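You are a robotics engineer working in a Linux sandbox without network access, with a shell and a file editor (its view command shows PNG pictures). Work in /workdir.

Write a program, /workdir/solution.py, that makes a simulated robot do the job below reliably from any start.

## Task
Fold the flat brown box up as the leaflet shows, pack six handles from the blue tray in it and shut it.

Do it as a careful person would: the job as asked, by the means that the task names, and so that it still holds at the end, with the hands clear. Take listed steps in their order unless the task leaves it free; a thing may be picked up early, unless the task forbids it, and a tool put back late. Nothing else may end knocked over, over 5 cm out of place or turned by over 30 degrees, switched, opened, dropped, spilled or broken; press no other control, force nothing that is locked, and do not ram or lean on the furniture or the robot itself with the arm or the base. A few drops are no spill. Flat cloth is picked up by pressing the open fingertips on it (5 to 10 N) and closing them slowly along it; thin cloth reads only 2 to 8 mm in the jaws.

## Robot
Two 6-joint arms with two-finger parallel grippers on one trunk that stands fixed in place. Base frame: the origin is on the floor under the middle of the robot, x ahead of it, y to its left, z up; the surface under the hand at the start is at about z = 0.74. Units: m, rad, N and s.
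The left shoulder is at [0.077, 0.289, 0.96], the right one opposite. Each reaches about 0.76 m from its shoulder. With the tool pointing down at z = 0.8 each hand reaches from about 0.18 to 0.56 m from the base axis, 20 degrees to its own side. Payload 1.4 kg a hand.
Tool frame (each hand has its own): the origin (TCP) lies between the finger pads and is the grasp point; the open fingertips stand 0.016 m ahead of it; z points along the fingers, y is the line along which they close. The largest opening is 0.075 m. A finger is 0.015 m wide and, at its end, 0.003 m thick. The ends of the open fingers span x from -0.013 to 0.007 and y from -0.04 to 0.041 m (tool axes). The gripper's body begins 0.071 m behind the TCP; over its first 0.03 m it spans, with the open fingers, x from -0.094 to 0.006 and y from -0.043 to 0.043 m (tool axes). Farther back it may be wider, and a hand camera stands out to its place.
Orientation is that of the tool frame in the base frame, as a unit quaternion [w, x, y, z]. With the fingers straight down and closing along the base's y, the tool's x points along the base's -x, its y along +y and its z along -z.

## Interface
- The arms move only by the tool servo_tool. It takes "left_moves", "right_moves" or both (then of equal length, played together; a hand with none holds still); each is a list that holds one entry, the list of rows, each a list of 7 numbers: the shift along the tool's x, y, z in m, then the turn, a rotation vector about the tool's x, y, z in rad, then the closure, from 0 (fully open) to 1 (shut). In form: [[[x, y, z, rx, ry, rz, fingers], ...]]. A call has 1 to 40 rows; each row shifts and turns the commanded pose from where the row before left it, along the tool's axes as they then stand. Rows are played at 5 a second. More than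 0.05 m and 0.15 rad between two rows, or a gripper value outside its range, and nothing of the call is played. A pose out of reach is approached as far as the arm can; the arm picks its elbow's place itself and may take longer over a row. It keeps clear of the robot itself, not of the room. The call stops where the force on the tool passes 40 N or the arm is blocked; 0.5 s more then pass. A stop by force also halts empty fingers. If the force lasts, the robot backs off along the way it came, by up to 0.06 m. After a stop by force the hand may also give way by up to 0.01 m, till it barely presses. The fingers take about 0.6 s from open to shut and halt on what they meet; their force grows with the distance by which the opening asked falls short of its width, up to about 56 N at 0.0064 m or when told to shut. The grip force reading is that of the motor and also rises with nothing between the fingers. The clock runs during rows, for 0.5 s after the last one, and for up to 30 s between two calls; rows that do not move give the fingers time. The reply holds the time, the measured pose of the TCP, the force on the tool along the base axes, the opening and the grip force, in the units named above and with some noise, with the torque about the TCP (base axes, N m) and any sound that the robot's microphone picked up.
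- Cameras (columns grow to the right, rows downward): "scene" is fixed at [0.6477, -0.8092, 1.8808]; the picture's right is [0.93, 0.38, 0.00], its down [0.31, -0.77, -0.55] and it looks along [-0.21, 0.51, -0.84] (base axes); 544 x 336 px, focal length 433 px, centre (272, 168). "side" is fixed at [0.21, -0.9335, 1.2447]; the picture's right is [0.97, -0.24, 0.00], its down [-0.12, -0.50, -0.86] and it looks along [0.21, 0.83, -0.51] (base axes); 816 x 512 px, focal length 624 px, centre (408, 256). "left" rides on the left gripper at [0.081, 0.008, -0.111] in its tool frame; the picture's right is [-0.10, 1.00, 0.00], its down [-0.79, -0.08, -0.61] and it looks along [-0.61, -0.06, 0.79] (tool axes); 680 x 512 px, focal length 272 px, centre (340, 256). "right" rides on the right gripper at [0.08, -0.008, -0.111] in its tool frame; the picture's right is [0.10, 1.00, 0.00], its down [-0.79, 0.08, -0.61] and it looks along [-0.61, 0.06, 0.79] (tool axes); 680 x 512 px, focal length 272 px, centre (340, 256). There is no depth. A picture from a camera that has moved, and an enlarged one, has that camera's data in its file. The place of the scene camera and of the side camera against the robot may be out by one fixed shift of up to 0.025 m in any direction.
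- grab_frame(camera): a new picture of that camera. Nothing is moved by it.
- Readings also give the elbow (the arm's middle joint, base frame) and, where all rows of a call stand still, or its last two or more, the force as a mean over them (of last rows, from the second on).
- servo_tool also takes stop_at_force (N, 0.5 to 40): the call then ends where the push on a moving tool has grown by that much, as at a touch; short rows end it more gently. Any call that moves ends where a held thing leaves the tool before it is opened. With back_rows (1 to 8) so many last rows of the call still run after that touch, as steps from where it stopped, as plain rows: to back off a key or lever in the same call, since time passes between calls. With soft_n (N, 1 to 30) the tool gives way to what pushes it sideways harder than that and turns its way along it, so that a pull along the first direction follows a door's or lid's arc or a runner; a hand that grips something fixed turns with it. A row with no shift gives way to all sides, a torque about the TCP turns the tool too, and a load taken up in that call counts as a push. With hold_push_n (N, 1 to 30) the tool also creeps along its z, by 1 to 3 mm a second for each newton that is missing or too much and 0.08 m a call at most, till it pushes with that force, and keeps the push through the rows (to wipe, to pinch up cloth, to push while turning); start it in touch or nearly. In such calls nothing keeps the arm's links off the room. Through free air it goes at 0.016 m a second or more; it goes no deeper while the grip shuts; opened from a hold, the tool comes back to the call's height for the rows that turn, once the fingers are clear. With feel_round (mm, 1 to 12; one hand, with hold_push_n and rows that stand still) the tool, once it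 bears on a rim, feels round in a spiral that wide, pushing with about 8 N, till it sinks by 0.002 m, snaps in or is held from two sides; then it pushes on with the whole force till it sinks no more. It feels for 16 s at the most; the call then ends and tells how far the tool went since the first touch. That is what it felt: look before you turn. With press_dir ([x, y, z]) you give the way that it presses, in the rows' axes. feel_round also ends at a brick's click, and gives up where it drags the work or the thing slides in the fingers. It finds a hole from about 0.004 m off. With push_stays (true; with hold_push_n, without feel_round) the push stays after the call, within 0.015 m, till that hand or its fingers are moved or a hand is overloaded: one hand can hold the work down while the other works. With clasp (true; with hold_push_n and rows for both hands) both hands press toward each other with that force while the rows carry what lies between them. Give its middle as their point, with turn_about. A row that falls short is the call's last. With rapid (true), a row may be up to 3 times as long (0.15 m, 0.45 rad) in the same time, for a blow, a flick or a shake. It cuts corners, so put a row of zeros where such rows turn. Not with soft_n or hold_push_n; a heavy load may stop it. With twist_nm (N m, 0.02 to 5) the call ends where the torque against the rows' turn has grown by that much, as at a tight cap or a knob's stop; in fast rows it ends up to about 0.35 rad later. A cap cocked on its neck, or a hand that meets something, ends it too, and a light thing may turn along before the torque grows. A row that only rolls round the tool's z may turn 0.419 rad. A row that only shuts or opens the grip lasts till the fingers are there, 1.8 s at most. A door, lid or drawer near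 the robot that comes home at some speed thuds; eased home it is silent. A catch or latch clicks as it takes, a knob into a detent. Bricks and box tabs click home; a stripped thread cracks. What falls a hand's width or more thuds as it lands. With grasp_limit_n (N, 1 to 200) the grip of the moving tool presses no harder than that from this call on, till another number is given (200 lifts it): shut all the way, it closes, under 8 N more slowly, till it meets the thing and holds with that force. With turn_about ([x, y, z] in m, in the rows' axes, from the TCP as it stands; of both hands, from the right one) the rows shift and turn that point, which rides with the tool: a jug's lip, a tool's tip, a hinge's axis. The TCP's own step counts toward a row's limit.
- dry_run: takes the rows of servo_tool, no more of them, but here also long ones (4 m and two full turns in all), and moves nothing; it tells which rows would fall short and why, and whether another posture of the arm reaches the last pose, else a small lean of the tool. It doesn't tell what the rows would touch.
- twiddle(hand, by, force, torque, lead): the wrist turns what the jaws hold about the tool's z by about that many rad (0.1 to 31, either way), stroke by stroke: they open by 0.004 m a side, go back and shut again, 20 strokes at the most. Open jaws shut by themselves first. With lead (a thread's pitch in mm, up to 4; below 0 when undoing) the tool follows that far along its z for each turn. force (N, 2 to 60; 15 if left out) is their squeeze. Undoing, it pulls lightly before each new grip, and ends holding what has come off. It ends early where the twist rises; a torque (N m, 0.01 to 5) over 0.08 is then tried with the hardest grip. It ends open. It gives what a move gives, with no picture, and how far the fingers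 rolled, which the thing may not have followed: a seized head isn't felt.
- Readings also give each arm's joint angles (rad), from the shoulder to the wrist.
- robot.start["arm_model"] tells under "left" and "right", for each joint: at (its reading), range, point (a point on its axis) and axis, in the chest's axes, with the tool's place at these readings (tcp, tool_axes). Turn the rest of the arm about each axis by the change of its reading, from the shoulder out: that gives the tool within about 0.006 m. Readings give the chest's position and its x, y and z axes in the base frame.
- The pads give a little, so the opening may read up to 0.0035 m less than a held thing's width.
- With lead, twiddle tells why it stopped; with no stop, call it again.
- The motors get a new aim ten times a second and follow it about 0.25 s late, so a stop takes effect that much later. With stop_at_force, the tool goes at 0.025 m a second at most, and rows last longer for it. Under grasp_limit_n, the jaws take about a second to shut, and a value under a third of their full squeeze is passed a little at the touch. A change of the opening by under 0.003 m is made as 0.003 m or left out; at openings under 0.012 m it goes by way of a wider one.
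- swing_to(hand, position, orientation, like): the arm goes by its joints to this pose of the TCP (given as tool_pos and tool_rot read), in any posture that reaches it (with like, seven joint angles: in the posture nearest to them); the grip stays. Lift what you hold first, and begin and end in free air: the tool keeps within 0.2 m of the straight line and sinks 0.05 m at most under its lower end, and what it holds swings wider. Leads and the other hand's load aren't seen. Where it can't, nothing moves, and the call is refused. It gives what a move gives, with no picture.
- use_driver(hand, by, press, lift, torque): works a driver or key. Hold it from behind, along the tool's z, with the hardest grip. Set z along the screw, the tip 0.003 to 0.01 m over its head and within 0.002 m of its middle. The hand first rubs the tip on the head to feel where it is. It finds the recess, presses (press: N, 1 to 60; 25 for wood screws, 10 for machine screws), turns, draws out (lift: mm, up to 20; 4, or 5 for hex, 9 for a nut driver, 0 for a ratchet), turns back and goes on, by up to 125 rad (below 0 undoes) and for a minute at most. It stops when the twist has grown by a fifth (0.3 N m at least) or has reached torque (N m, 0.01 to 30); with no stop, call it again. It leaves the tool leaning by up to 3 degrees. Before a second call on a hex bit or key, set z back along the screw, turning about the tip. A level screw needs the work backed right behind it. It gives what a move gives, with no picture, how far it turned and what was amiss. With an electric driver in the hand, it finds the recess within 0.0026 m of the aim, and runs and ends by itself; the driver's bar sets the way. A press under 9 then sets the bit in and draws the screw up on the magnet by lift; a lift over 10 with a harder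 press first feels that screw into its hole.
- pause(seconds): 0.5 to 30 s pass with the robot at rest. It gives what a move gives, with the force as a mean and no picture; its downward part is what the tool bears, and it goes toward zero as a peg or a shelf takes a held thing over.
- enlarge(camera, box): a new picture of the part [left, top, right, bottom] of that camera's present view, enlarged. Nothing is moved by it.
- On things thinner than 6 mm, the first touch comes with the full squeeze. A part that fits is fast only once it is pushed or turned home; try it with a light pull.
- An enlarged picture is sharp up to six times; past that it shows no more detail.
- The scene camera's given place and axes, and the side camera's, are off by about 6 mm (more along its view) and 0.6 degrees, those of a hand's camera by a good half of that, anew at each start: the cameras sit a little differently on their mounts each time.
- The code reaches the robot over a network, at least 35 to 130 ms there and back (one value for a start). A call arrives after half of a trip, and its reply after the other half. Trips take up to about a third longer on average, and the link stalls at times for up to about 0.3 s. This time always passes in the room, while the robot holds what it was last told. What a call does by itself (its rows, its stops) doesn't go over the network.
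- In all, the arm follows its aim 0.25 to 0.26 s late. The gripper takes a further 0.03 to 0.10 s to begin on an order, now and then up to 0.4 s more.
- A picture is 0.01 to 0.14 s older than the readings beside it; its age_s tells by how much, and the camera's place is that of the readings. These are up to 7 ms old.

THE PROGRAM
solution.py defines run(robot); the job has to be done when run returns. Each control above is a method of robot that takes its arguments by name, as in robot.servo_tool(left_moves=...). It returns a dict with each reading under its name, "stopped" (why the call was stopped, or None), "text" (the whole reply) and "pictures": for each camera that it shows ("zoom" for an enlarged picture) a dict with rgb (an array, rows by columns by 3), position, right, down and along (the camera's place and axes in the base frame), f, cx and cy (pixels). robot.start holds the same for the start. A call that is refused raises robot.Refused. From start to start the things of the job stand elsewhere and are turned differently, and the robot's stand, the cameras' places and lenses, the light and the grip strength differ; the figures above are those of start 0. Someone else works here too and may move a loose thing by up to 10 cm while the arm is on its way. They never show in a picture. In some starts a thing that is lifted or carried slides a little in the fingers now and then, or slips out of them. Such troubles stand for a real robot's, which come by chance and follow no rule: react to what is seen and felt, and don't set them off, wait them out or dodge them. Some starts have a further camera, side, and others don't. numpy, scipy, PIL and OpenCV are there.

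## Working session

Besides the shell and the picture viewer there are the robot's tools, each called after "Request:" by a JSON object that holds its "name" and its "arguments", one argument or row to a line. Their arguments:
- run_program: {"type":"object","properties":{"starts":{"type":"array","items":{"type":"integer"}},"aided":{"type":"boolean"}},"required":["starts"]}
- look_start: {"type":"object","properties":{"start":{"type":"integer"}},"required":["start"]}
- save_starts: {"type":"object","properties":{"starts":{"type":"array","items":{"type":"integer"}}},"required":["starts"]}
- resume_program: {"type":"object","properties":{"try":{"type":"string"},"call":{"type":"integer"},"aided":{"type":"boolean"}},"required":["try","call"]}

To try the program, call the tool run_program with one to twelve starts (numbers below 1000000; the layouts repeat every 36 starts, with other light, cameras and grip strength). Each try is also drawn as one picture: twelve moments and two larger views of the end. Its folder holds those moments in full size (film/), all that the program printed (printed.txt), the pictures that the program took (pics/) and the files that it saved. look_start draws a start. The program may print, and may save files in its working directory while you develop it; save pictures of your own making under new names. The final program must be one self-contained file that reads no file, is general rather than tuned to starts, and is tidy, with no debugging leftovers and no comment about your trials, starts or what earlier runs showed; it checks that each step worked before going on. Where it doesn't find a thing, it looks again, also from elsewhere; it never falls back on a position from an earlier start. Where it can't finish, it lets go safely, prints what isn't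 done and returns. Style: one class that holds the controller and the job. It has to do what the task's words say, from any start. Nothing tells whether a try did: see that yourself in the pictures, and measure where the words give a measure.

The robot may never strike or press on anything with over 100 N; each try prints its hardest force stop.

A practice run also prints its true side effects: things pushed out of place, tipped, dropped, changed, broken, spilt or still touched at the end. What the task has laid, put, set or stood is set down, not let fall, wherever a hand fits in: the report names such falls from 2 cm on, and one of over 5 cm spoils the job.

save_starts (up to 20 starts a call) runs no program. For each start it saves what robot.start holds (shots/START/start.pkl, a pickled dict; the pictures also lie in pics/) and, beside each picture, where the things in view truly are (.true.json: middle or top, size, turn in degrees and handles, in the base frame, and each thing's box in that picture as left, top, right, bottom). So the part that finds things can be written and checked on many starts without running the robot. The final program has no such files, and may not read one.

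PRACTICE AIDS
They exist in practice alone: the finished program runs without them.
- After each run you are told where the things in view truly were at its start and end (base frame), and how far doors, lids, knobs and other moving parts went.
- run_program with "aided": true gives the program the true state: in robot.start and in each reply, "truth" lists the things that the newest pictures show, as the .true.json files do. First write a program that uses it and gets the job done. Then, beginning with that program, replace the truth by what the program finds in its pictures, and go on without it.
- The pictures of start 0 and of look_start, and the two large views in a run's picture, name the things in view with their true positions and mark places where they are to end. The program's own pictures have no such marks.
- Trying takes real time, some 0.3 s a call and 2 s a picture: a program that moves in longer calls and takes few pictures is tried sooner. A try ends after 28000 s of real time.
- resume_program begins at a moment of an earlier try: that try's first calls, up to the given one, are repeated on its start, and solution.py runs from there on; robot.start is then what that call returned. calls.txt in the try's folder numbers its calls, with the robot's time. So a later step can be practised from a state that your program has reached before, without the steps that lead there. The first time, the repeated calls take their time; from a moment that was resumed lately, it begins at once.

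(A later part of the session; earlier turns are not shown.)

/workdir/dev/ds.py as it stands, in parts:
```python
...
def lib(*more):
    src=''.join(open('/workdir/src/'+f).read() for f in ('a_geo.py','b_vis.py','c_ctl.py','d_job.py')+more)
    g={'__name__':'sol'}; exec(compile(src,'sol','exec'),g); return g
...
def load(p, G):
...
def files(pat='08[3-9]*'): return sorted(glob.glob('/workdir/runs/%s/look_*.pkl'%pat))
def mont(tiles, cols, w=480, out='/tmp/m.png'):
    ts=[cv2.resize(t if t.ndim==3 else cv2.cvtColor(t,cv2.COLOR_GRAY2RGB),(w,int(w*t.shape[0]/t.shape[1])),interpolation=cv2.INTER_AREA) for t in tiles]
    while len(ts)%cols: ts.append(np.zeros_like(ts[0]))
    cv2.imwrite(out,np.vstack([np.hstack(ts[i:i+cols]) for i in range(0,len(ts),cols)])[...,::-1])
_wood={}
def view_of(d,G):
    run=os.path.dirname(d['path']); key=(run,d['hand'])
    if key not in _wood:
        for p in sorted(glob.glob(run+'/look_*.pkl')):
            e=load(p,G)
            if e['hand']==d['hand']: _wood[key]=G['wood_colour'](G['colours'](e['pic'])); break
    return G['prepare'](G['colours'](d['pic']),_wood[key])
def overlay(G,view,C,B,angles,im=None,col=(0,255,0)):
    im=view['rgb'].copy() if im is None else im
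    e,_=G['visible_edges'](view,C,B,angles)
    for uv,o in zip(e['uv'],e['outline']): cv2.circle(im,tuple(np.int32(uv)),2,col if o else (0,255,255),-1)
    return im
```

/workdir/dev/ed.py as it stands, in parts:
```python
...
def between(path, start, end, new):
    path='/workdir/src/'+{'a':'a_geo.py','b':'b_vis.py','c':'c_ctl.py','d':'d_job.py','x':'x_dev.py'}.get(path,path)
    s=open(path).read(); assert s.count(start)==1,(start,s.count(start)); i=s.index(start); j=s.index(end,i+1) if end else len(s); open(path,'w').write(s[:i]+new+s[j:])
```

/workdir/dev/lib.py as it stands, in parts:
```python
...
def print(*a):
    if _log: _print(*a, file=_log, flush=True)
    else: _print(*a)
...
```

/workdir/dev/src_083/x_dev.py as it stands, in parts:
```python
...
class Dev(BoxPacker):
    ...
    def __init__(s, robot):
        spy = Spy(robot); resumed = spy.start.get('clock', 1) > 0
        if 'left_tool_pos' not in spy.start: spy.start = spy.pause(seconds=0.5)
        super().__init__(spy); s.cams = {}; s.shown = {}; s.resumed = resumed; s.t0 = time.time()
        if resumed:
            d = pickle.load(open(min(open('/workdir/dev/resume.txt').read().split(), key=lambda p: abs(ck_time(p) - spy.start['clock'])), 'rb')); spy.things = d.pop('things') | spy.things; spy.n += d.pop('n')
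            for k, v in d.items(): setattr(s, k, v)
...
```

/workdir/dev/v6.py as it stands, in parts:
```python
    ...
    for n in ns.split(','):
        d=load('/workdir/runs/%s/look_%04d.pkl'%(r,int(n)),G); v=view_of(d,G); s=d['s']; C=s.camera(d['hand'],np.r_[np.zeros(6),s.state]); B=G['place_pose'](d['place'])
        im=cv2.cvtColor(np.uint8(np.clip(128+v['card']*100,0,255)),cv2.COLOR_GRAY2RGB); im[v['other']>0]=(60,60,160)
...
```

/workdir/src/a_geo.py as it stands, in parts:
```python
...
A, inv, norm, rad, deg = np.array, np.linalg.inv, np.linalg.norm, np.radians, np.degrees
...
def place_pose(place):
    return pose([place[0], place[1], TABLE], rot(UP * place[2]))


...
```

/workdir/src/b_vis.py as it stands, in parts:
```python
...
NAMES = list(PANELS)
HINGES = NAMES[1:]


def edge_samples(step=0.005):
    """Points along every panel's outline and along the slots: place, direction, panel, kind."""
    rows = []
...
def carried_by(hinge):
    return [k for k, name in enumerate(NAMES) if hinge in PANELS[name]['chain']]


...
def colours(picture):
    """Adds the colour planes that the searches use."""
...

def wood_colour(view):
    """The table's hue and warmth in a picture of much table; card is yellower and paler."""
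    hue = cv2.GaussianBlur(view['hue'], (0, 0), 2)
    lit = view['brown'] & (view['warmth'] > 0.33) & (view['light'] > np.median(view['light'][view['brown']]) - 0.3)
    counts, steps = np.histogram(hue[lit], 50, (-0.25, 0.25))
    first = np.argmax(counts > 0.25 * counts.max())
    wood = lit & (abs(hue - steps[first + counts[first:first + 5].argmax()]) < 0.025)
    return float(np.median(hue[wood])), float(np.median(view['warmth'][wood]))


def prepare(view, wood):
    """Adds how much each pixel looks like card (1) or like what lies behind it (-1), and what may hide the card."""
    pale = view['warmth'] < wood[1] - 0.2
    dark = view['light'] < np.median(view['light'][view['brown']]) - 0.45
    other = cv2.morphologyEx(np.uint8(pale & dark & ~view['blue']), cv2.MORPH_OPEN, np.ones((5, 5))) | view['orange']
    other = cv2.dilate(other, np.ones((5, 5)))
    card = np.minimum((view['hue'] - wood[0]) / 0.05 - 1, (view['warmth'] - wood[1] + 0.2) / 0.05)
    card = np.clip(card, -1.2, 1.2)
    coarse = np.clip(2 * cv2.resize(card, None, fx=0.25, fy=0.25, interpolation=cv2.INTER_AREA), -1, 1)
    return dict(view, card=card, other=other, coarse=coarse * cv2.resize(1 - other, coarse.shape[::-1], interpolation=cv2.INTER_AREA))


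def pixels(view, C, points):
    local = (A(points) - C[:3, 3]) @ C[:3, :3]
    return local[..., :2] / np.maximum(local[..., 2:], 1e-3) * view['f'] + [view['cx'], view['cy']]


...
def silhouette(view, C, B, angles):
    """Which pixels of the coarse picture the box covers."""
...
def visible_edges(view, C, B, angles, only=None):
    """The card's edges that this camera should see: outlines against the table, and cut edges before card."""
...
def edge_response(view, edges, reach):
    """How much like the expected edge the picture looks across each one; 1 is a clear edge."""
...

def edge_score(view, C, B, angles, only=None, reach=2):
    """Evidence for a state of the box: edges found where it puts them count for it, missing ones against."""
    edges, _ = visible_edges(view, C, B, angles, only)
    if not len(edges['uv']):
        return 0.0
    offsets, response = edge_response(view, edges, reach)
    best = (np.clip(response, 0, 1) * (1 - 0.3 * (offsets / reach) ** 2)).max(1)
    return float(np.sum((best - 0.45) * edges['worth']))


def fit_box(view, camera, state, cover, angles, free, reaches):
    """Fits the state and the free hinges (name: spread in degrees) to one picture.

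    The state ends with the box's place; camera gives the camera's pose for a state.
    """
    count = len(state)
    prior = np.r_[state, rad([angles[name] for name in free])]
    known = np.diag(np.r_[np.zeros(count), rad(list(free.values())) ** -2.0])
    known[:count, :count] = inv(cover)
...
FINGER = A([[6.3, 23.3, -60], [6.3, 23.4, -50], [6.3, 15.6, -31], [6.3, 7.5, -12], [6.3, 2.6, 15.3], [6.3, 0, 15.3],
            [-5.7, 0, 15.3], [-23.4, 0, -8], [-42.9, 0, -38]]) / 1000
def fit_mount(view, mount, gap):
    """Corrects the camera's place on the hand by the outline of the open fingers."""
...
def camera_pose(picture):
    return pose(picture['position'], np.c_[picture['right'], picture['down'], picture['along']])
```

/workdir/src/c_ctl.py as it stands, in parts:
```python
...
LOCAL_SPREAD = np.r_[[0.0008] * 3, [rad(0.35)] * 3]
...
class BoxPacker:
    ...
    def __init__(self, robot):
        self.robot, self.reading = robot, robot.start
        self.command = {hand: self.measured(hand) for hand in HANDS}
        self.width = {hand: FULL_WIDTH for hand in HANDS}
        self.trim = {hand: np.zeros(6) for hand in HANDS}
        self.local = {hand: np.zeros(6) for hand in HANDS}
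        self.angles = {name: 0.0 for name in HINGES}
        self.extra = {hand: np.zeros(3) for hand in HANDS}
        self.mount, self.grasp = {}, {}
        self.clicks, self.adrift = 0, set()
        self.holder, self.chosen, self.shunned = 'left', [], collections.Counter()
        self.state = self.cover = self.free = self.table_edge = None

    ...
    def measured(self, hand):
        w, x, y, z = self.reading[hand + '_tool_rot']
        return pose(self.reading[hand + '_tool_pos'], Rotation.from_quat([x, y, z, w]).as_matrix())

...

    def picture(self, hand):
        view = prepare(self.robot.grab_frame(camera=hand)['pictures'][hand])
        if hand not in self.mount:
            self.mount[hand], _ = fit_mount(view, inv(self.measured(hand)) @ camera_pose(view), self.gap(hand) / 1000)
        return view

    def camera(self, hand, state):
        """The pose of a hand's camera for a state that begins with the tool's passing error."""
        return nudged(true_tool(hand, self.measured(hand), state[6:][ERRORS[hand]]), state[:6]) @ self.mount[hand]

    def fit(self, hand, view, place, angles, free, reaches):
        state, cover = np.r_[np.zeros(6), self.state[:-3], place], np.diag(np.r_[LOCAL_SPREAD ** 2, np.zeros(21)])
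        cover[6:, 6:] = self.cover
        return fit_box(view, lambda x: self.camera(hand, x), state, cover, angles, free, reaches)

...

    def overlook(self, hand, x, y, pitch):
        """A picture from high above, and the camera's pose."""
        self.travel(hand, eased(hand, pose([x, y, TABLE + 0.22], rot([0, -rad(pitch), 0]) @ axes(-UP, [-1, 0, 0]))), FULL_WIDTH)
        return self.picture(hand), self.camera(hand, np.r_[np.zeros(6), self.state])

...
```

View /tmp/m.png

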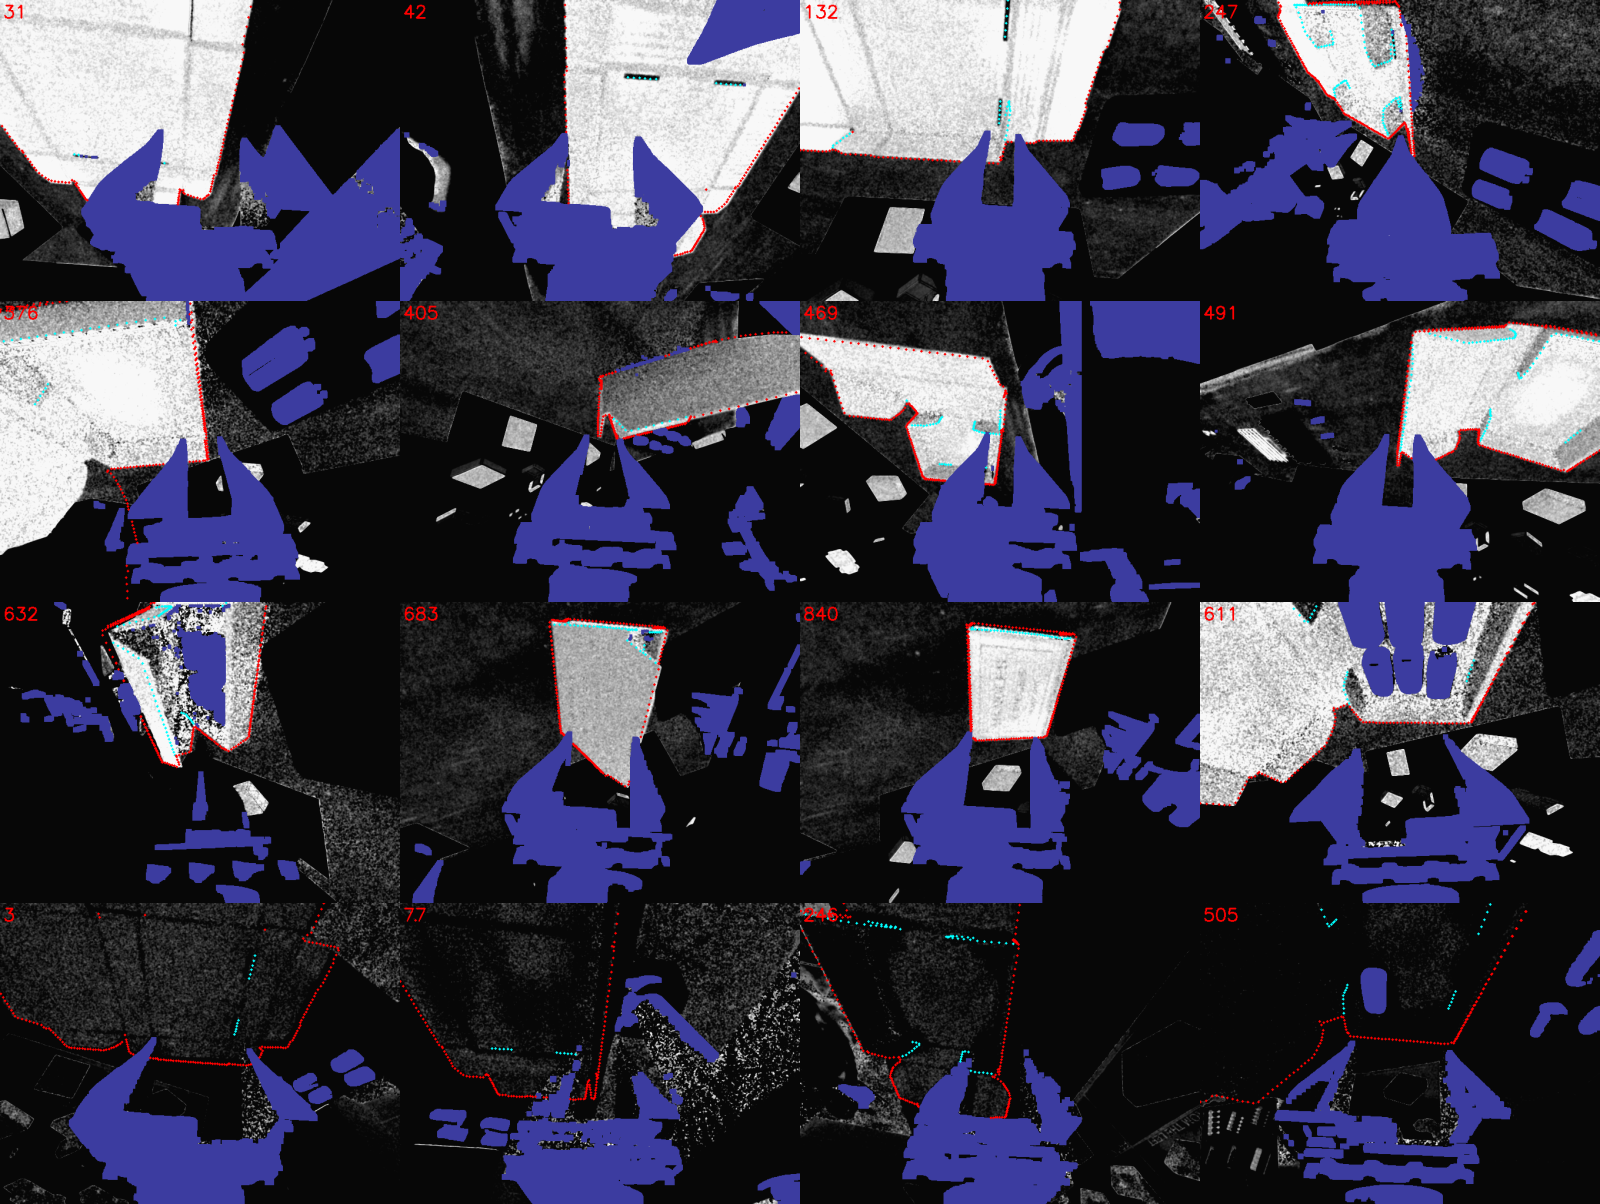

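```bash
cd /workdir; cat > /tmp/p3.py <<'E'
import sys; sys.path.insert(0,'/workdir/dev'); from ed import *
between('b', 'def wood_colour(', 'def pixels(', '''def wood_colour(view):
    """The table's hue, warmth and light in a picture that shows a good deal of it; card is yellower and paler."""
    hue = cv2.GaussianBlur(view['hue'], (0, 0), 2)
    lit = cv2.erode(np.uint8(view['brown'] & (view['warmth'] > 0.36)), np.ones((11, 11))) > 0
    counts, steps = np.histogram(hue[lit], 50, (-0.25, 0.25))
    first = np.argmax(counts > min(1500, counts.max() / 4))
    wood = lit & (abs(hue - steps[first + counts[first:first + 5].argmax()] - 0.005) < 0.025)
    return [float(np.median(view[plane][wood])) for plane in ('hue', 'warmth', 'light')]


def prepare(view, wood, mount, gap):
    """Adds how much each pixel looks like card (1) or like what lies behind it (-1), and what may hide the card."""
    black = (view['warmth'] < wood[1] - 0.2) & (view['light'] < wood[2] - 0.35) & ~view['blue']
    other = cv2.morphologyEx(np.uint8(black), cv2.MORPH_OPEN, np.ones((5, 5))) | view['orange']
    for k in (1, -1):
        cv2.fillConvexPoly(other, cv2.convexHull(np.int32(pixels(view, mount, (FINGER + [0, gap / 2, 0]) * [1, k, 1]))), 1)
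    other = cv2.dilate(other, np.ones((5, 5)))
    card = np.clip(np.minimum((view['hue'] - wood[0]) / 0.045 - 1, (view['warmth'] - wood[1] + 0.2) / 0.05), -1.2, 1.2)
    shrunk = lambda plane: cv2.resize(plane, None, fx=0.25, fy=0.25, interpolation=cv2.INTER_AREA)
    return dict(view, card=card, other=other, coarse=np.clip(2 * shrunk(card), -1, 1) * shrunk(1 - other))


''')
between('b', 'def edge_score(', 'def fit_box(', '''def edge_score(view, C, B, angles, only, reach):
    """Edges found where a state of the box puts them count for it, missing ones against."""
    edges, _ = visible_edges(view, C, B, angles, only)
    if not len(edges['uv']):
        return 0.0
    offsets, response = edge_response(view, edges, reach)
    best = (np.clip(response, 0, 1) * (1 - 0.3 * (offsets / reach) ** 2)).max(1)
    return float(np.sum((best - 0.45) * edges['worth']))


def area_score(view, C, B, angles):
    """Card seen where a state of the box puts it counts for it, and all else that is seen there against."""
    return 0.05 * float(view['coarse'][silhouette(view, C, B, angles)].sum())


def scan_hinges(view, C, B, angles, hinges):
    """Turns each hinge through its range and keeps the angle that the picture speaks for most."""
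    for name in hinges:
        now, (low, high, step) = angles[name], SWINGS[name.split()[-1]]
        tries = [angles] + [dict(angles, **{name: angle}) for angle in np.arange(low, high, step)]
        if name == 'back':
            tries += [dict(angles, back=angle, lid=angles['lid'] + now - angle) for angle in np.arange(low, high, step)]
        angles = max(tries, key=lambda tried: area_score(view, C, B, tried) + edge_score(view, C, B, tried, carried_by(name), 3)
                     - min(abs(tried[name] - now) / 10, 2))
    return angles


''')
sub('b', "HINGES = NAMES[1:]\n", """HINGES = NAMES[1:]
# How far each kind of panel may be folded, and the step in which it is searched.
SWINGS = dict(side=(0, 112, 2), ear=(-12, 115, 3), wing=(-12, 115, 3), flap=(-24, 115, 3), front=(0, 98, 2), rim=(0, 100, 3),
              inner=(-5, 112, 3), back=(0, 100, 2), lid=(-10, 135, 1.5))
""")
between('c', '    def picture(self, hand):', '    def camera(self', '''    def picture(self, hand):
        view, gap = colours(self.robot.grab_frame(camera=hand)['pictures'][hand]), self.gap(hand) / 1000
        if hand not in self.mount:
            self.mount[hand], _ = fit_mount(view, inv(self.measured(hand)) @ camera_pose(view), gap)
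            self.wood[hand] = wood_colour(view)
        return prepare(view, self.wood[hand], self.mount[hand], gap)

''')
sub('c', 'self.mount, self.grasp = {}, {}', 'self.mount, self.wood, self.grasp = {}, {}, {}')
between('c', '    def fit(self, hand', '    def overlook(', '''    def fit(self, hand, view, place, angles, hinges, reaches):
        """Fits the box to a picture from a guess, and tells how well the outcome explains the picture."""
        state, cover = np.r_[np.zeros(6), self.state[:-3], place], np.diag(np.r_[LOCAL_SPREAD ** 2, np.zeros(21)])
        cover[6:, 6:] = self.cover
        cover[-3:, -3:] += np.diag((place - self.state[-3:]) ** 2 + norm(place[:2] - self.state[-3:-1]) ** 2 * A([0.3, 0.3, 10]))
        free = {name: 10 if name in hinges else 1 + (angles[name] > 5) for name in HINGES}
        found = fit_box(view, lambda x: self.camera(hand, x), state, cover, angles, free, reaches)
        if found is None:
            return dict(score=-np.inf, share=0, good=0, fill=0, state=state, angles=angles)
        seen = view, self.camera(hand, found['state']), place_pose(found['state'][-3:]), found['angles']
        covered = view['coarse'][silhouette(*seen)]
        return dict(found, score=area_score(*seen) + edge_score(*seen, None, 2), fill=covered.sum() / (abs(covered).sum() + 1))

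    def interpret(self, hand, view, hinges, rough):
        """The state of the box that explains a picture best, near the one that is expected."""
        reaches = (30, 20, 12, 8, 5, 3, 3) if rough else (14, 8, 5, 3, 3)
        best = self.fit(hand, view, self.state[-3:], self.angles, hinges, reaches)
        for _ in range(3):
            C, place = self.camera(hand, best['state']), best['state'][-3:]
            angles = scan_hinges(view, C, place_pose(place), best['angles'], hinges)
            moved = max((place + A(step) * [0.008, 0.008, rad(3)] for step in itertools.product((0, -1, 1, -2, 2), repeat=3)),
                        key=lambda tried: area_score(view, C, place_pose(tried), angles) - 300 * norm((tried - place) * [1, 1, 0.1]))
            others = [self.fit(hand, view, self.state[-3:], angles, hinges, reaches)] if angles != best['angles'] else []
            others += [self.fit(hand, view, moved, angles, hinges, reaches)] if (moved != place).any() else []
            if not others or max(other['score'] for other in others) < best['score'] + 1:
                break
            best = max(others, key=lambda other: other['score'])
        return best

    def accept(self, hand, found):
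        self.local[hand], self.state = found['state'][:6], found['state'][6:]
        self.cover, self.angles = found['cover'][6:, 6:], found['angles']

''')
E
python3 /tmp/p3.py; cd dev; sed -i "s/return G\['prepare'\](G\['colours'\](d\['pic'\]),_wood\[key\])/return G['prepare'](G['colours'](d['pic']),_wood[key],d['mount'][d['hand']],d['s'].gap(d['hand'])\/1000)/" ds.py
cat > ev.py <<'E'
from ds import *
import ds,time
G=lib(); globals().update({k:v for k,v in G.items() if not k.startswith('__')})
short=lambda k: ''.join(w[0] for w in k.split()) if ' ' in k else k
lim=float(os.environ.get('LIM',3)); n=0; t0=time.time(); tiles=[]; R=[]
for p in sum([files(a) for a in sys.argv[1:]],[]):
    d=load(p,G)
    if d.get('kind')!='look' or (os.environ.get('H') and not d['hinges']): continue
    v=view_of(d,G); s=d['s']; h=d['hand']; hs=list(d['hinges']); f=s.interpret(h,v,hs,d['rough']); n+=1
    e=(f['state'][-3:]-d['place'])*[1000,1000,57.3]; T=d['true']; a=f['angles']
    stale=not d['isfresh']['back'] and abs(T['back']-90)<1.5 and T['lid']<40
    errs={k:a[k]-T[k] for k in hs if not (stale and k=='back') and k not in('rim','inner')}
    bad=norm(e[:2])>lim+2 or abs(e[2])>lim/2 or any(abs(x)>lim for x in errs.values()) or f['share']<0.4 or f['fill']<0.8
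    R.append([*e,f['share'],f['fill'],f['good']])
    if bad:
        print(p[14:-14],p[-8:-4],h[0],'e %.0f %.0f %.1f'%tuple(e),'sh %.2f fill %.2f good %.0f'%(f['share'],f['fill'],f['good']),*['%s %.0f>%.0f(%.0f)'%(short(k),d['angles'][k],a[k],T[k]) for k in hs])
        im=overlay(G,v,s.camera(h,f['state']),place_pose(f['state'][-3:]),a); cv2.putText(im,p[14:-14]+' '+p[-8:-4],(5,30),0,1,(255,0,0),2); tiles.append(im)
print(n,'looks',round((time.time()-t0)/n,2),'s each', np.round(np.percentile(R,[5,50,95],axis=0),2).tolist()); print({k[0][14:]+k[1][0]:np.round(w,2).tolist() for k,w in ds._wood.items()})
if tiles: mont(tiles[:12],3,530)
E
python3 ev.py 083_start3 > /tmp/e1.txt & python3 ev.py 083_start19 > /tmp/e2.txt; wait; cat /tmp/e1.txt /tmp/e2.txt
```

```text
083_start3 0037 r e -1 1 0.2 sh 0.98 fill 0.98 good 120 ns 15>18(15)
083_start3 0042 r e -2 -0 0.3 sh 0.95 fill 0.98 good 96 ns 65>54(50)
083_start3 0088 r e 2 -1 -0.8 sh 0.92 fill 0.97 good 102 fs 0>9(12)
083_start3 0150 r e 0 1 0.0 sh 0.85 fill 0.99 good 113 fs 83>84(82) ffe 92>96(92)
083_start3 0247 l e 1 2 -0.5 sh 0.87 fill 0.96 good 258 front 49>38(42) rim -0>0(1) inner 0>13(1)
083_start3 0270 r e 6 -1 0.0 sh 0.68 fill 0.97 good 175
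083_start3 0376 l e 1 -0 -0.7 sh 0.74 fill 0.99 good 150 back 38>41(90) lid 10>19(23)
083_start3 0392 r e -0 0 -0.3 sh 0.68 fill 0.78 good 84 back 39>40(39) lid 21>21(22) fw 0>1(0)
083_start3 0405 r e -0 -0 -0.4 sh 0.80 fill 0.39 good 110 back 39>43(39) lid 22>18(22) fw 68>69(68)
083_start3 0478 r e 2 1 -0.5 sh 0.65 fill 0.90 good 209 back 35>47(33) lid 21>-1(19) flap -12>-0(-11)
083_start3 0632 l e 1 1 -0.8 sh 0.77 fill 0.63 good 184 back 90>92(90) lid 58>50(50) flap 56>55(56)
083_start3 0635 l e -3 -9 -0.7 sh 0.60 fill 0.68 good 146 back 91>101(90) lid 50>43(53) flap 56>57(56)
083_start3 0638 l e -1 -4 -0.6 sh 0.62 fill 0.72 good 145 back 91>96(90) lid 53>51(57) flap 56>56(56)
083_start3 0641 l e -1 -9 -0.8 sh 0.60 fill 0.70 good 151 back 92>98(90) lid 57>49(54) flap 56>57(56)
083_start3 0683 r e -7 -16 -0.7 sh 0.79 fill 0.92 good 215 back 88>89(66) lid 92>23(46) flap 87>-7(-3)
083_start3 0802 l e 1 -0 -1.0 sh 0.77 fill 0.72 good 164 back 90>82(83) lid 58>65(64) flap 55>55(55)
083_start3 0805 l e 0 2 -1.9 sh 0.72 fill 0.73 good 167 back 83>98(87) lid 64>56(69) flap 55>110(55)
083_start3 0840 r e 1 -1 -0.7 sh 0.82 fill 0.94 good 254 back 88>88(87) lid 92>84(92) flap 87>88(87)
81 looks 1.16 s each [[-2.0, -1.96, -0.81, 0.65, 0.72, 99.15], [0.82, -0.24, -0.44, 0.86, 0.98, 154.47], [2.08, 1.25, 0.22, 0.97, 0.99, 257.55]]
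{'083_start3r': [-0.06, 0.49, 4.69], '083_start3l': [-0.05, 0.48, 4.65]}
083_start19 0041 r e -2 -1 1.0 sh 0.84 fill 0.97 good 84 ns 65>52(47)
083_start19 0096 r e -2 -0 -0.1 sh 0.85 fill 0.96 good 90 fs 65>56(52)
083_start19 0130 r e -3 2 -0.5 sh 0.77 fill 0.99 good 104 fs 83>83(82) ffe 92>94(83)
083_start19 0172 r e -0 -0 0.2 sh 0.86 fill 0.99 good 113 fs 84>84(83) ffe 92>96(92)
083_start19 0222 r e -1 -0 0.2 sh 0.82 fill 0.95 good 132 ns 81>85(81) nfe -0>-0(-0)
083_start19 0253 l e 2 -1 0.7 sh 0.83 fill 0.70 good 224
083_start19 0271 l e 1 -1 0.5 sh 0.72 fill 0.65 good 226 front 49>38(42) rim -0>7(1) inner 0>6(1)
083_start19 0302 l e -1 -2 -0.0 sh 0.59 fill 0.27 good 174
083_start19 0385 l e -1 -3 0.1 sh 0.66 fill 0.85 good 145 back 38>41(90) lid 10>23(26)
083_start19 0403 r e -0 0 0.6 sh 0.58 fill 0.40 good 89 back 38>39(38) lid 24>23(25) fw 0>1(0)
083_start19 0416 r e 0 -0 -0.2 sh 0.59 fill -0.73 good 118 back 38>41(38) lid 25>22(25) fw 75>75(74)
083_start19 0438 r e 1 -0 0.2 sh 0.78 fill 0.91 good 187 back 39>40(39) lid 24>21(22) fw 88>93(88)
083_start19 0466 r e 1 0 0.2 sh 0.59 fill 0.69 good 179 back 38>56(38) lid 22>-1(22) flap -2>0(-1)
083_start19 0519 l e 0 -1 0.0 sh 0.86 fill 0.63 good 123
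083_start19 0526 l e -1 -3 1.0 sh 0.88 fill 0.56 good 142
083_start19 0538 l e -1 -3 0.9 sh 0.84 fill 0.40 good 133
083_start19 0546 l e -1 -3 0.9 sh 0.89 fill 0.31 good 148
083_start19 0557 l e -0 -2 0.9 sh 0.84 fill 0.45 good 251
083_start19 0565 l e -0 -2 0.9 sh 0.85 fill 0.01 good 139
083_start19 0576 l e 1 -1 0.3 sh 0.79 fill 0.10 good 205
083_start19 0582 l e -0 -2 0.7 sh 0.86 fill -0.23 good 139
083_start19 0595 l e 23 21 -13.0 sh 0.16 fill -0.14 good 34
61 looks 0.99 s each [[-1.89, -2.89, -0.52, 0.59, 0.01, 89.69], [-0.03, -0.52, 0.14, 0.84, 0.95, 139.37], [1.71, 0.38, 0.91, 0.95, 0.99, 229.81]]
{'083_start19r': [-0.04, 0.5, 5.0], '083_start19l': [-0.03, 0.49, 4.82]}
```

```bash
cd /workdir/dev; cat > v7.py <<'E'
from ds import *
G=lib(); t=[]
for a in sys.argv[2:]:
    r,ns=a.split(':')
    for n in ns.split(','):
        d=load('/workdir/runs/%s/look_%04d.pkl'%(r,int(n)),G); v=view_of(d,G); s=d['s']; h=d['hand']; f=s.interpret(h,v,list(d['hinges']),d['rough']); C=s.camera(h,f['state']); B=G['place_pose'](f['state'][-3:])
        im=overlay(G,v,C,B,f['angles']); cv2.putText(im,n,(5,30),0,1,(255,0,0),2); t.append(im[:400])
        im=cv2.cvtColor(np.uint8(np.clip(128+v['card']*100,0,255)),cv2.COLOR_GRAY2RGB); im[v['other']>0]=(60,60,160); t.append(im[:400])
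mont(t,int(sys.argv[1]),w=1800//int(sys.argv[1]))
E
python3 v7.py 4 083_start3:478,635,683,805 083_start19:302,416,466,565
```

```text
(no output)
```

View /tmp/m.png

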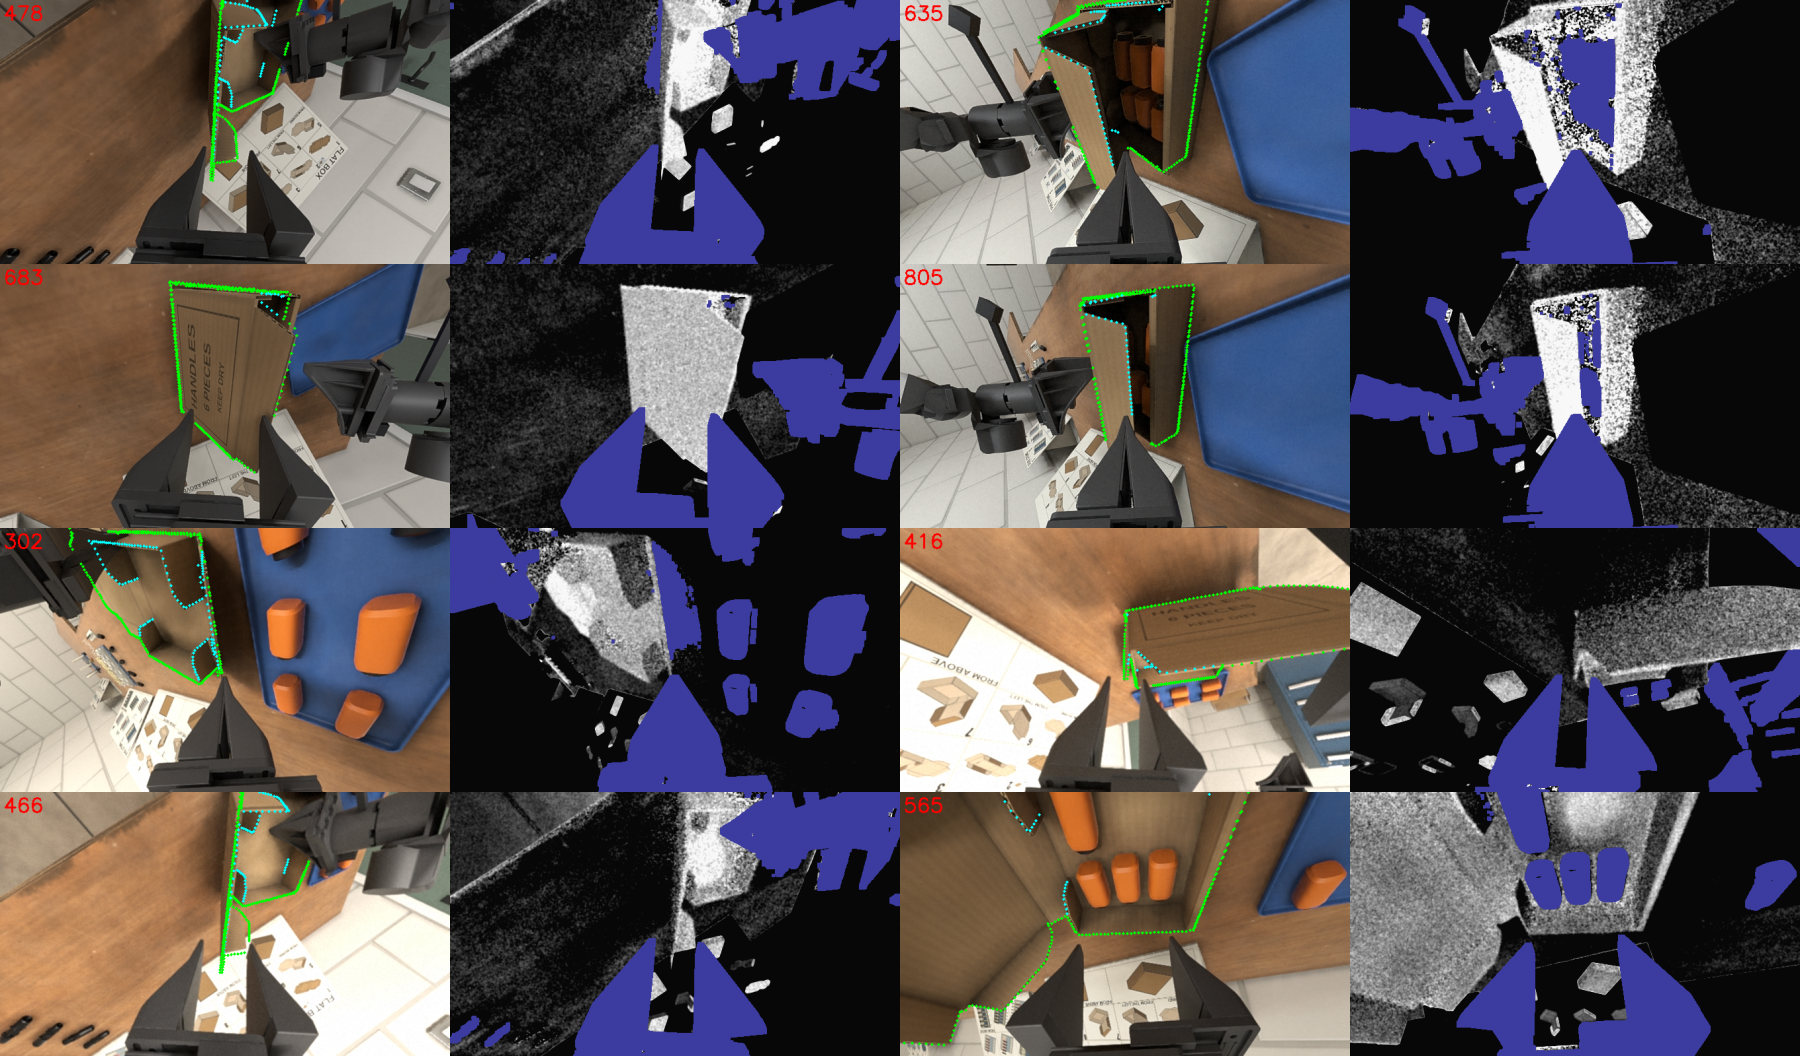

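```bash
cd /workdir/dev; cat > v8.py <<'E'
from ds import *
G=lib(); t=[]
for a in sys.argv[1:]:
    r,n,box=a.split(':'); x0,y0,x1,y1=map(int,box.split(','))
    d=load('/workdir/runs/%s/look_%04d.pkl'%(r,int(n)),G); v=view_of(d,G); s=d['s']; h=d['hand']
    f=s.interpret(h,v,list(d['hinges']),d['rough']); s.state[-3:]=d['place']; g=s.fit(h,v,d['place'],d['true'],[],(8,5,3,3))
    for q in (f,g):
        C=s.camera(h,q['state']); B=G['place_pose'](q['state'][-3:]); k=3; im=cv2.resize(v['rgb'],None,fx=k,fy=k,interpolation=cv2.INTER_CUBIC); e,_=G['visible_edges'](v,C,B,q['angles'])
        for uv,o in zip(e['uv'],e['outline']): cv2.circle(im,tuple(np.int32(uv*k)),2,(0,255,0) if o else (0,255,255),-1)
        t.append(im[y0*k:y1*k,x0*k:x1*k]); print(round(q['score']),round(q['share'],2),np.round((q['state'][-3:]-d['place'])*[1000,1000,57],1),np.round(q['state'][:6]*[1000,1000,1000,57,57,57],1),{k:round(a) for k,a in q['angles'].items() if k in d['hinges']})
mont(t,len(t) if len(t)<5 else 4,w=1700//min(4,len(t)))
E
python3 v8.py 083_start3:840:270,20,490,280 083_start3:635:200,0,480,330
```

```text
264 0.82 [ 0.8 -1.2 -0.6] [-0.  -0.  -0.   0.   0.2 -0. ] {'back': 88, 'lid': 84, 'flap': 88}
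231 0.92 [ 0.8 -1.1 -0.9] [-0.   0.  -0.1 -0.  -0.   0. ] {'back': 87, 'lid': 92, 'flap': 87}
142 0.6 [-2.8 -8.8 -0.7] [-0.2 -0.2  1.  -0.2  0.3 -0.2] {'back': 101, 'lid': 43, 'flap': 57}
177 0.73 [ 1.   0.1 -0.1] [-0.  -0.   1.  -0.1  0.2 -0. ] {'back': 91, 'lid': 53, 'flap': 56}Traceback (most recent call last):
  File "/workdir/dev/v8.py", line 11, in <module>
    mont(t,len(t) if len(t)<5 else 4,w=1700//min(4,len(t)))
    ~~~~^^^^^^^^^^^^^^^^^^^^^^^^^^^^^^^^^^^^^^^^^^^^^^^^^^^
  File "/workdir/dev/ds.py", line 20, in mont
    cv2.imwrite(out,np.vstack([np.hstack(ts[i:i+cols]) for i in range(0,len(ts),cols)])[...,::-1])
                               ~~~~~~~~~^^^^^^^^^^^^^^
    return _nx.concatenate(arrs, 1, dtype=dtype, casting=casting)
           ~~~~~~~~~~~~~~~^^^^^^^^^^^^^^^^^^^^^^^^^^^^^^^^^^^^^^^
ValueError: all the input array dimensions except for the concatenation axis must match exactly, but along dimension 0, the array at index 0 has size 502 and the array at index 2 has size 500
```

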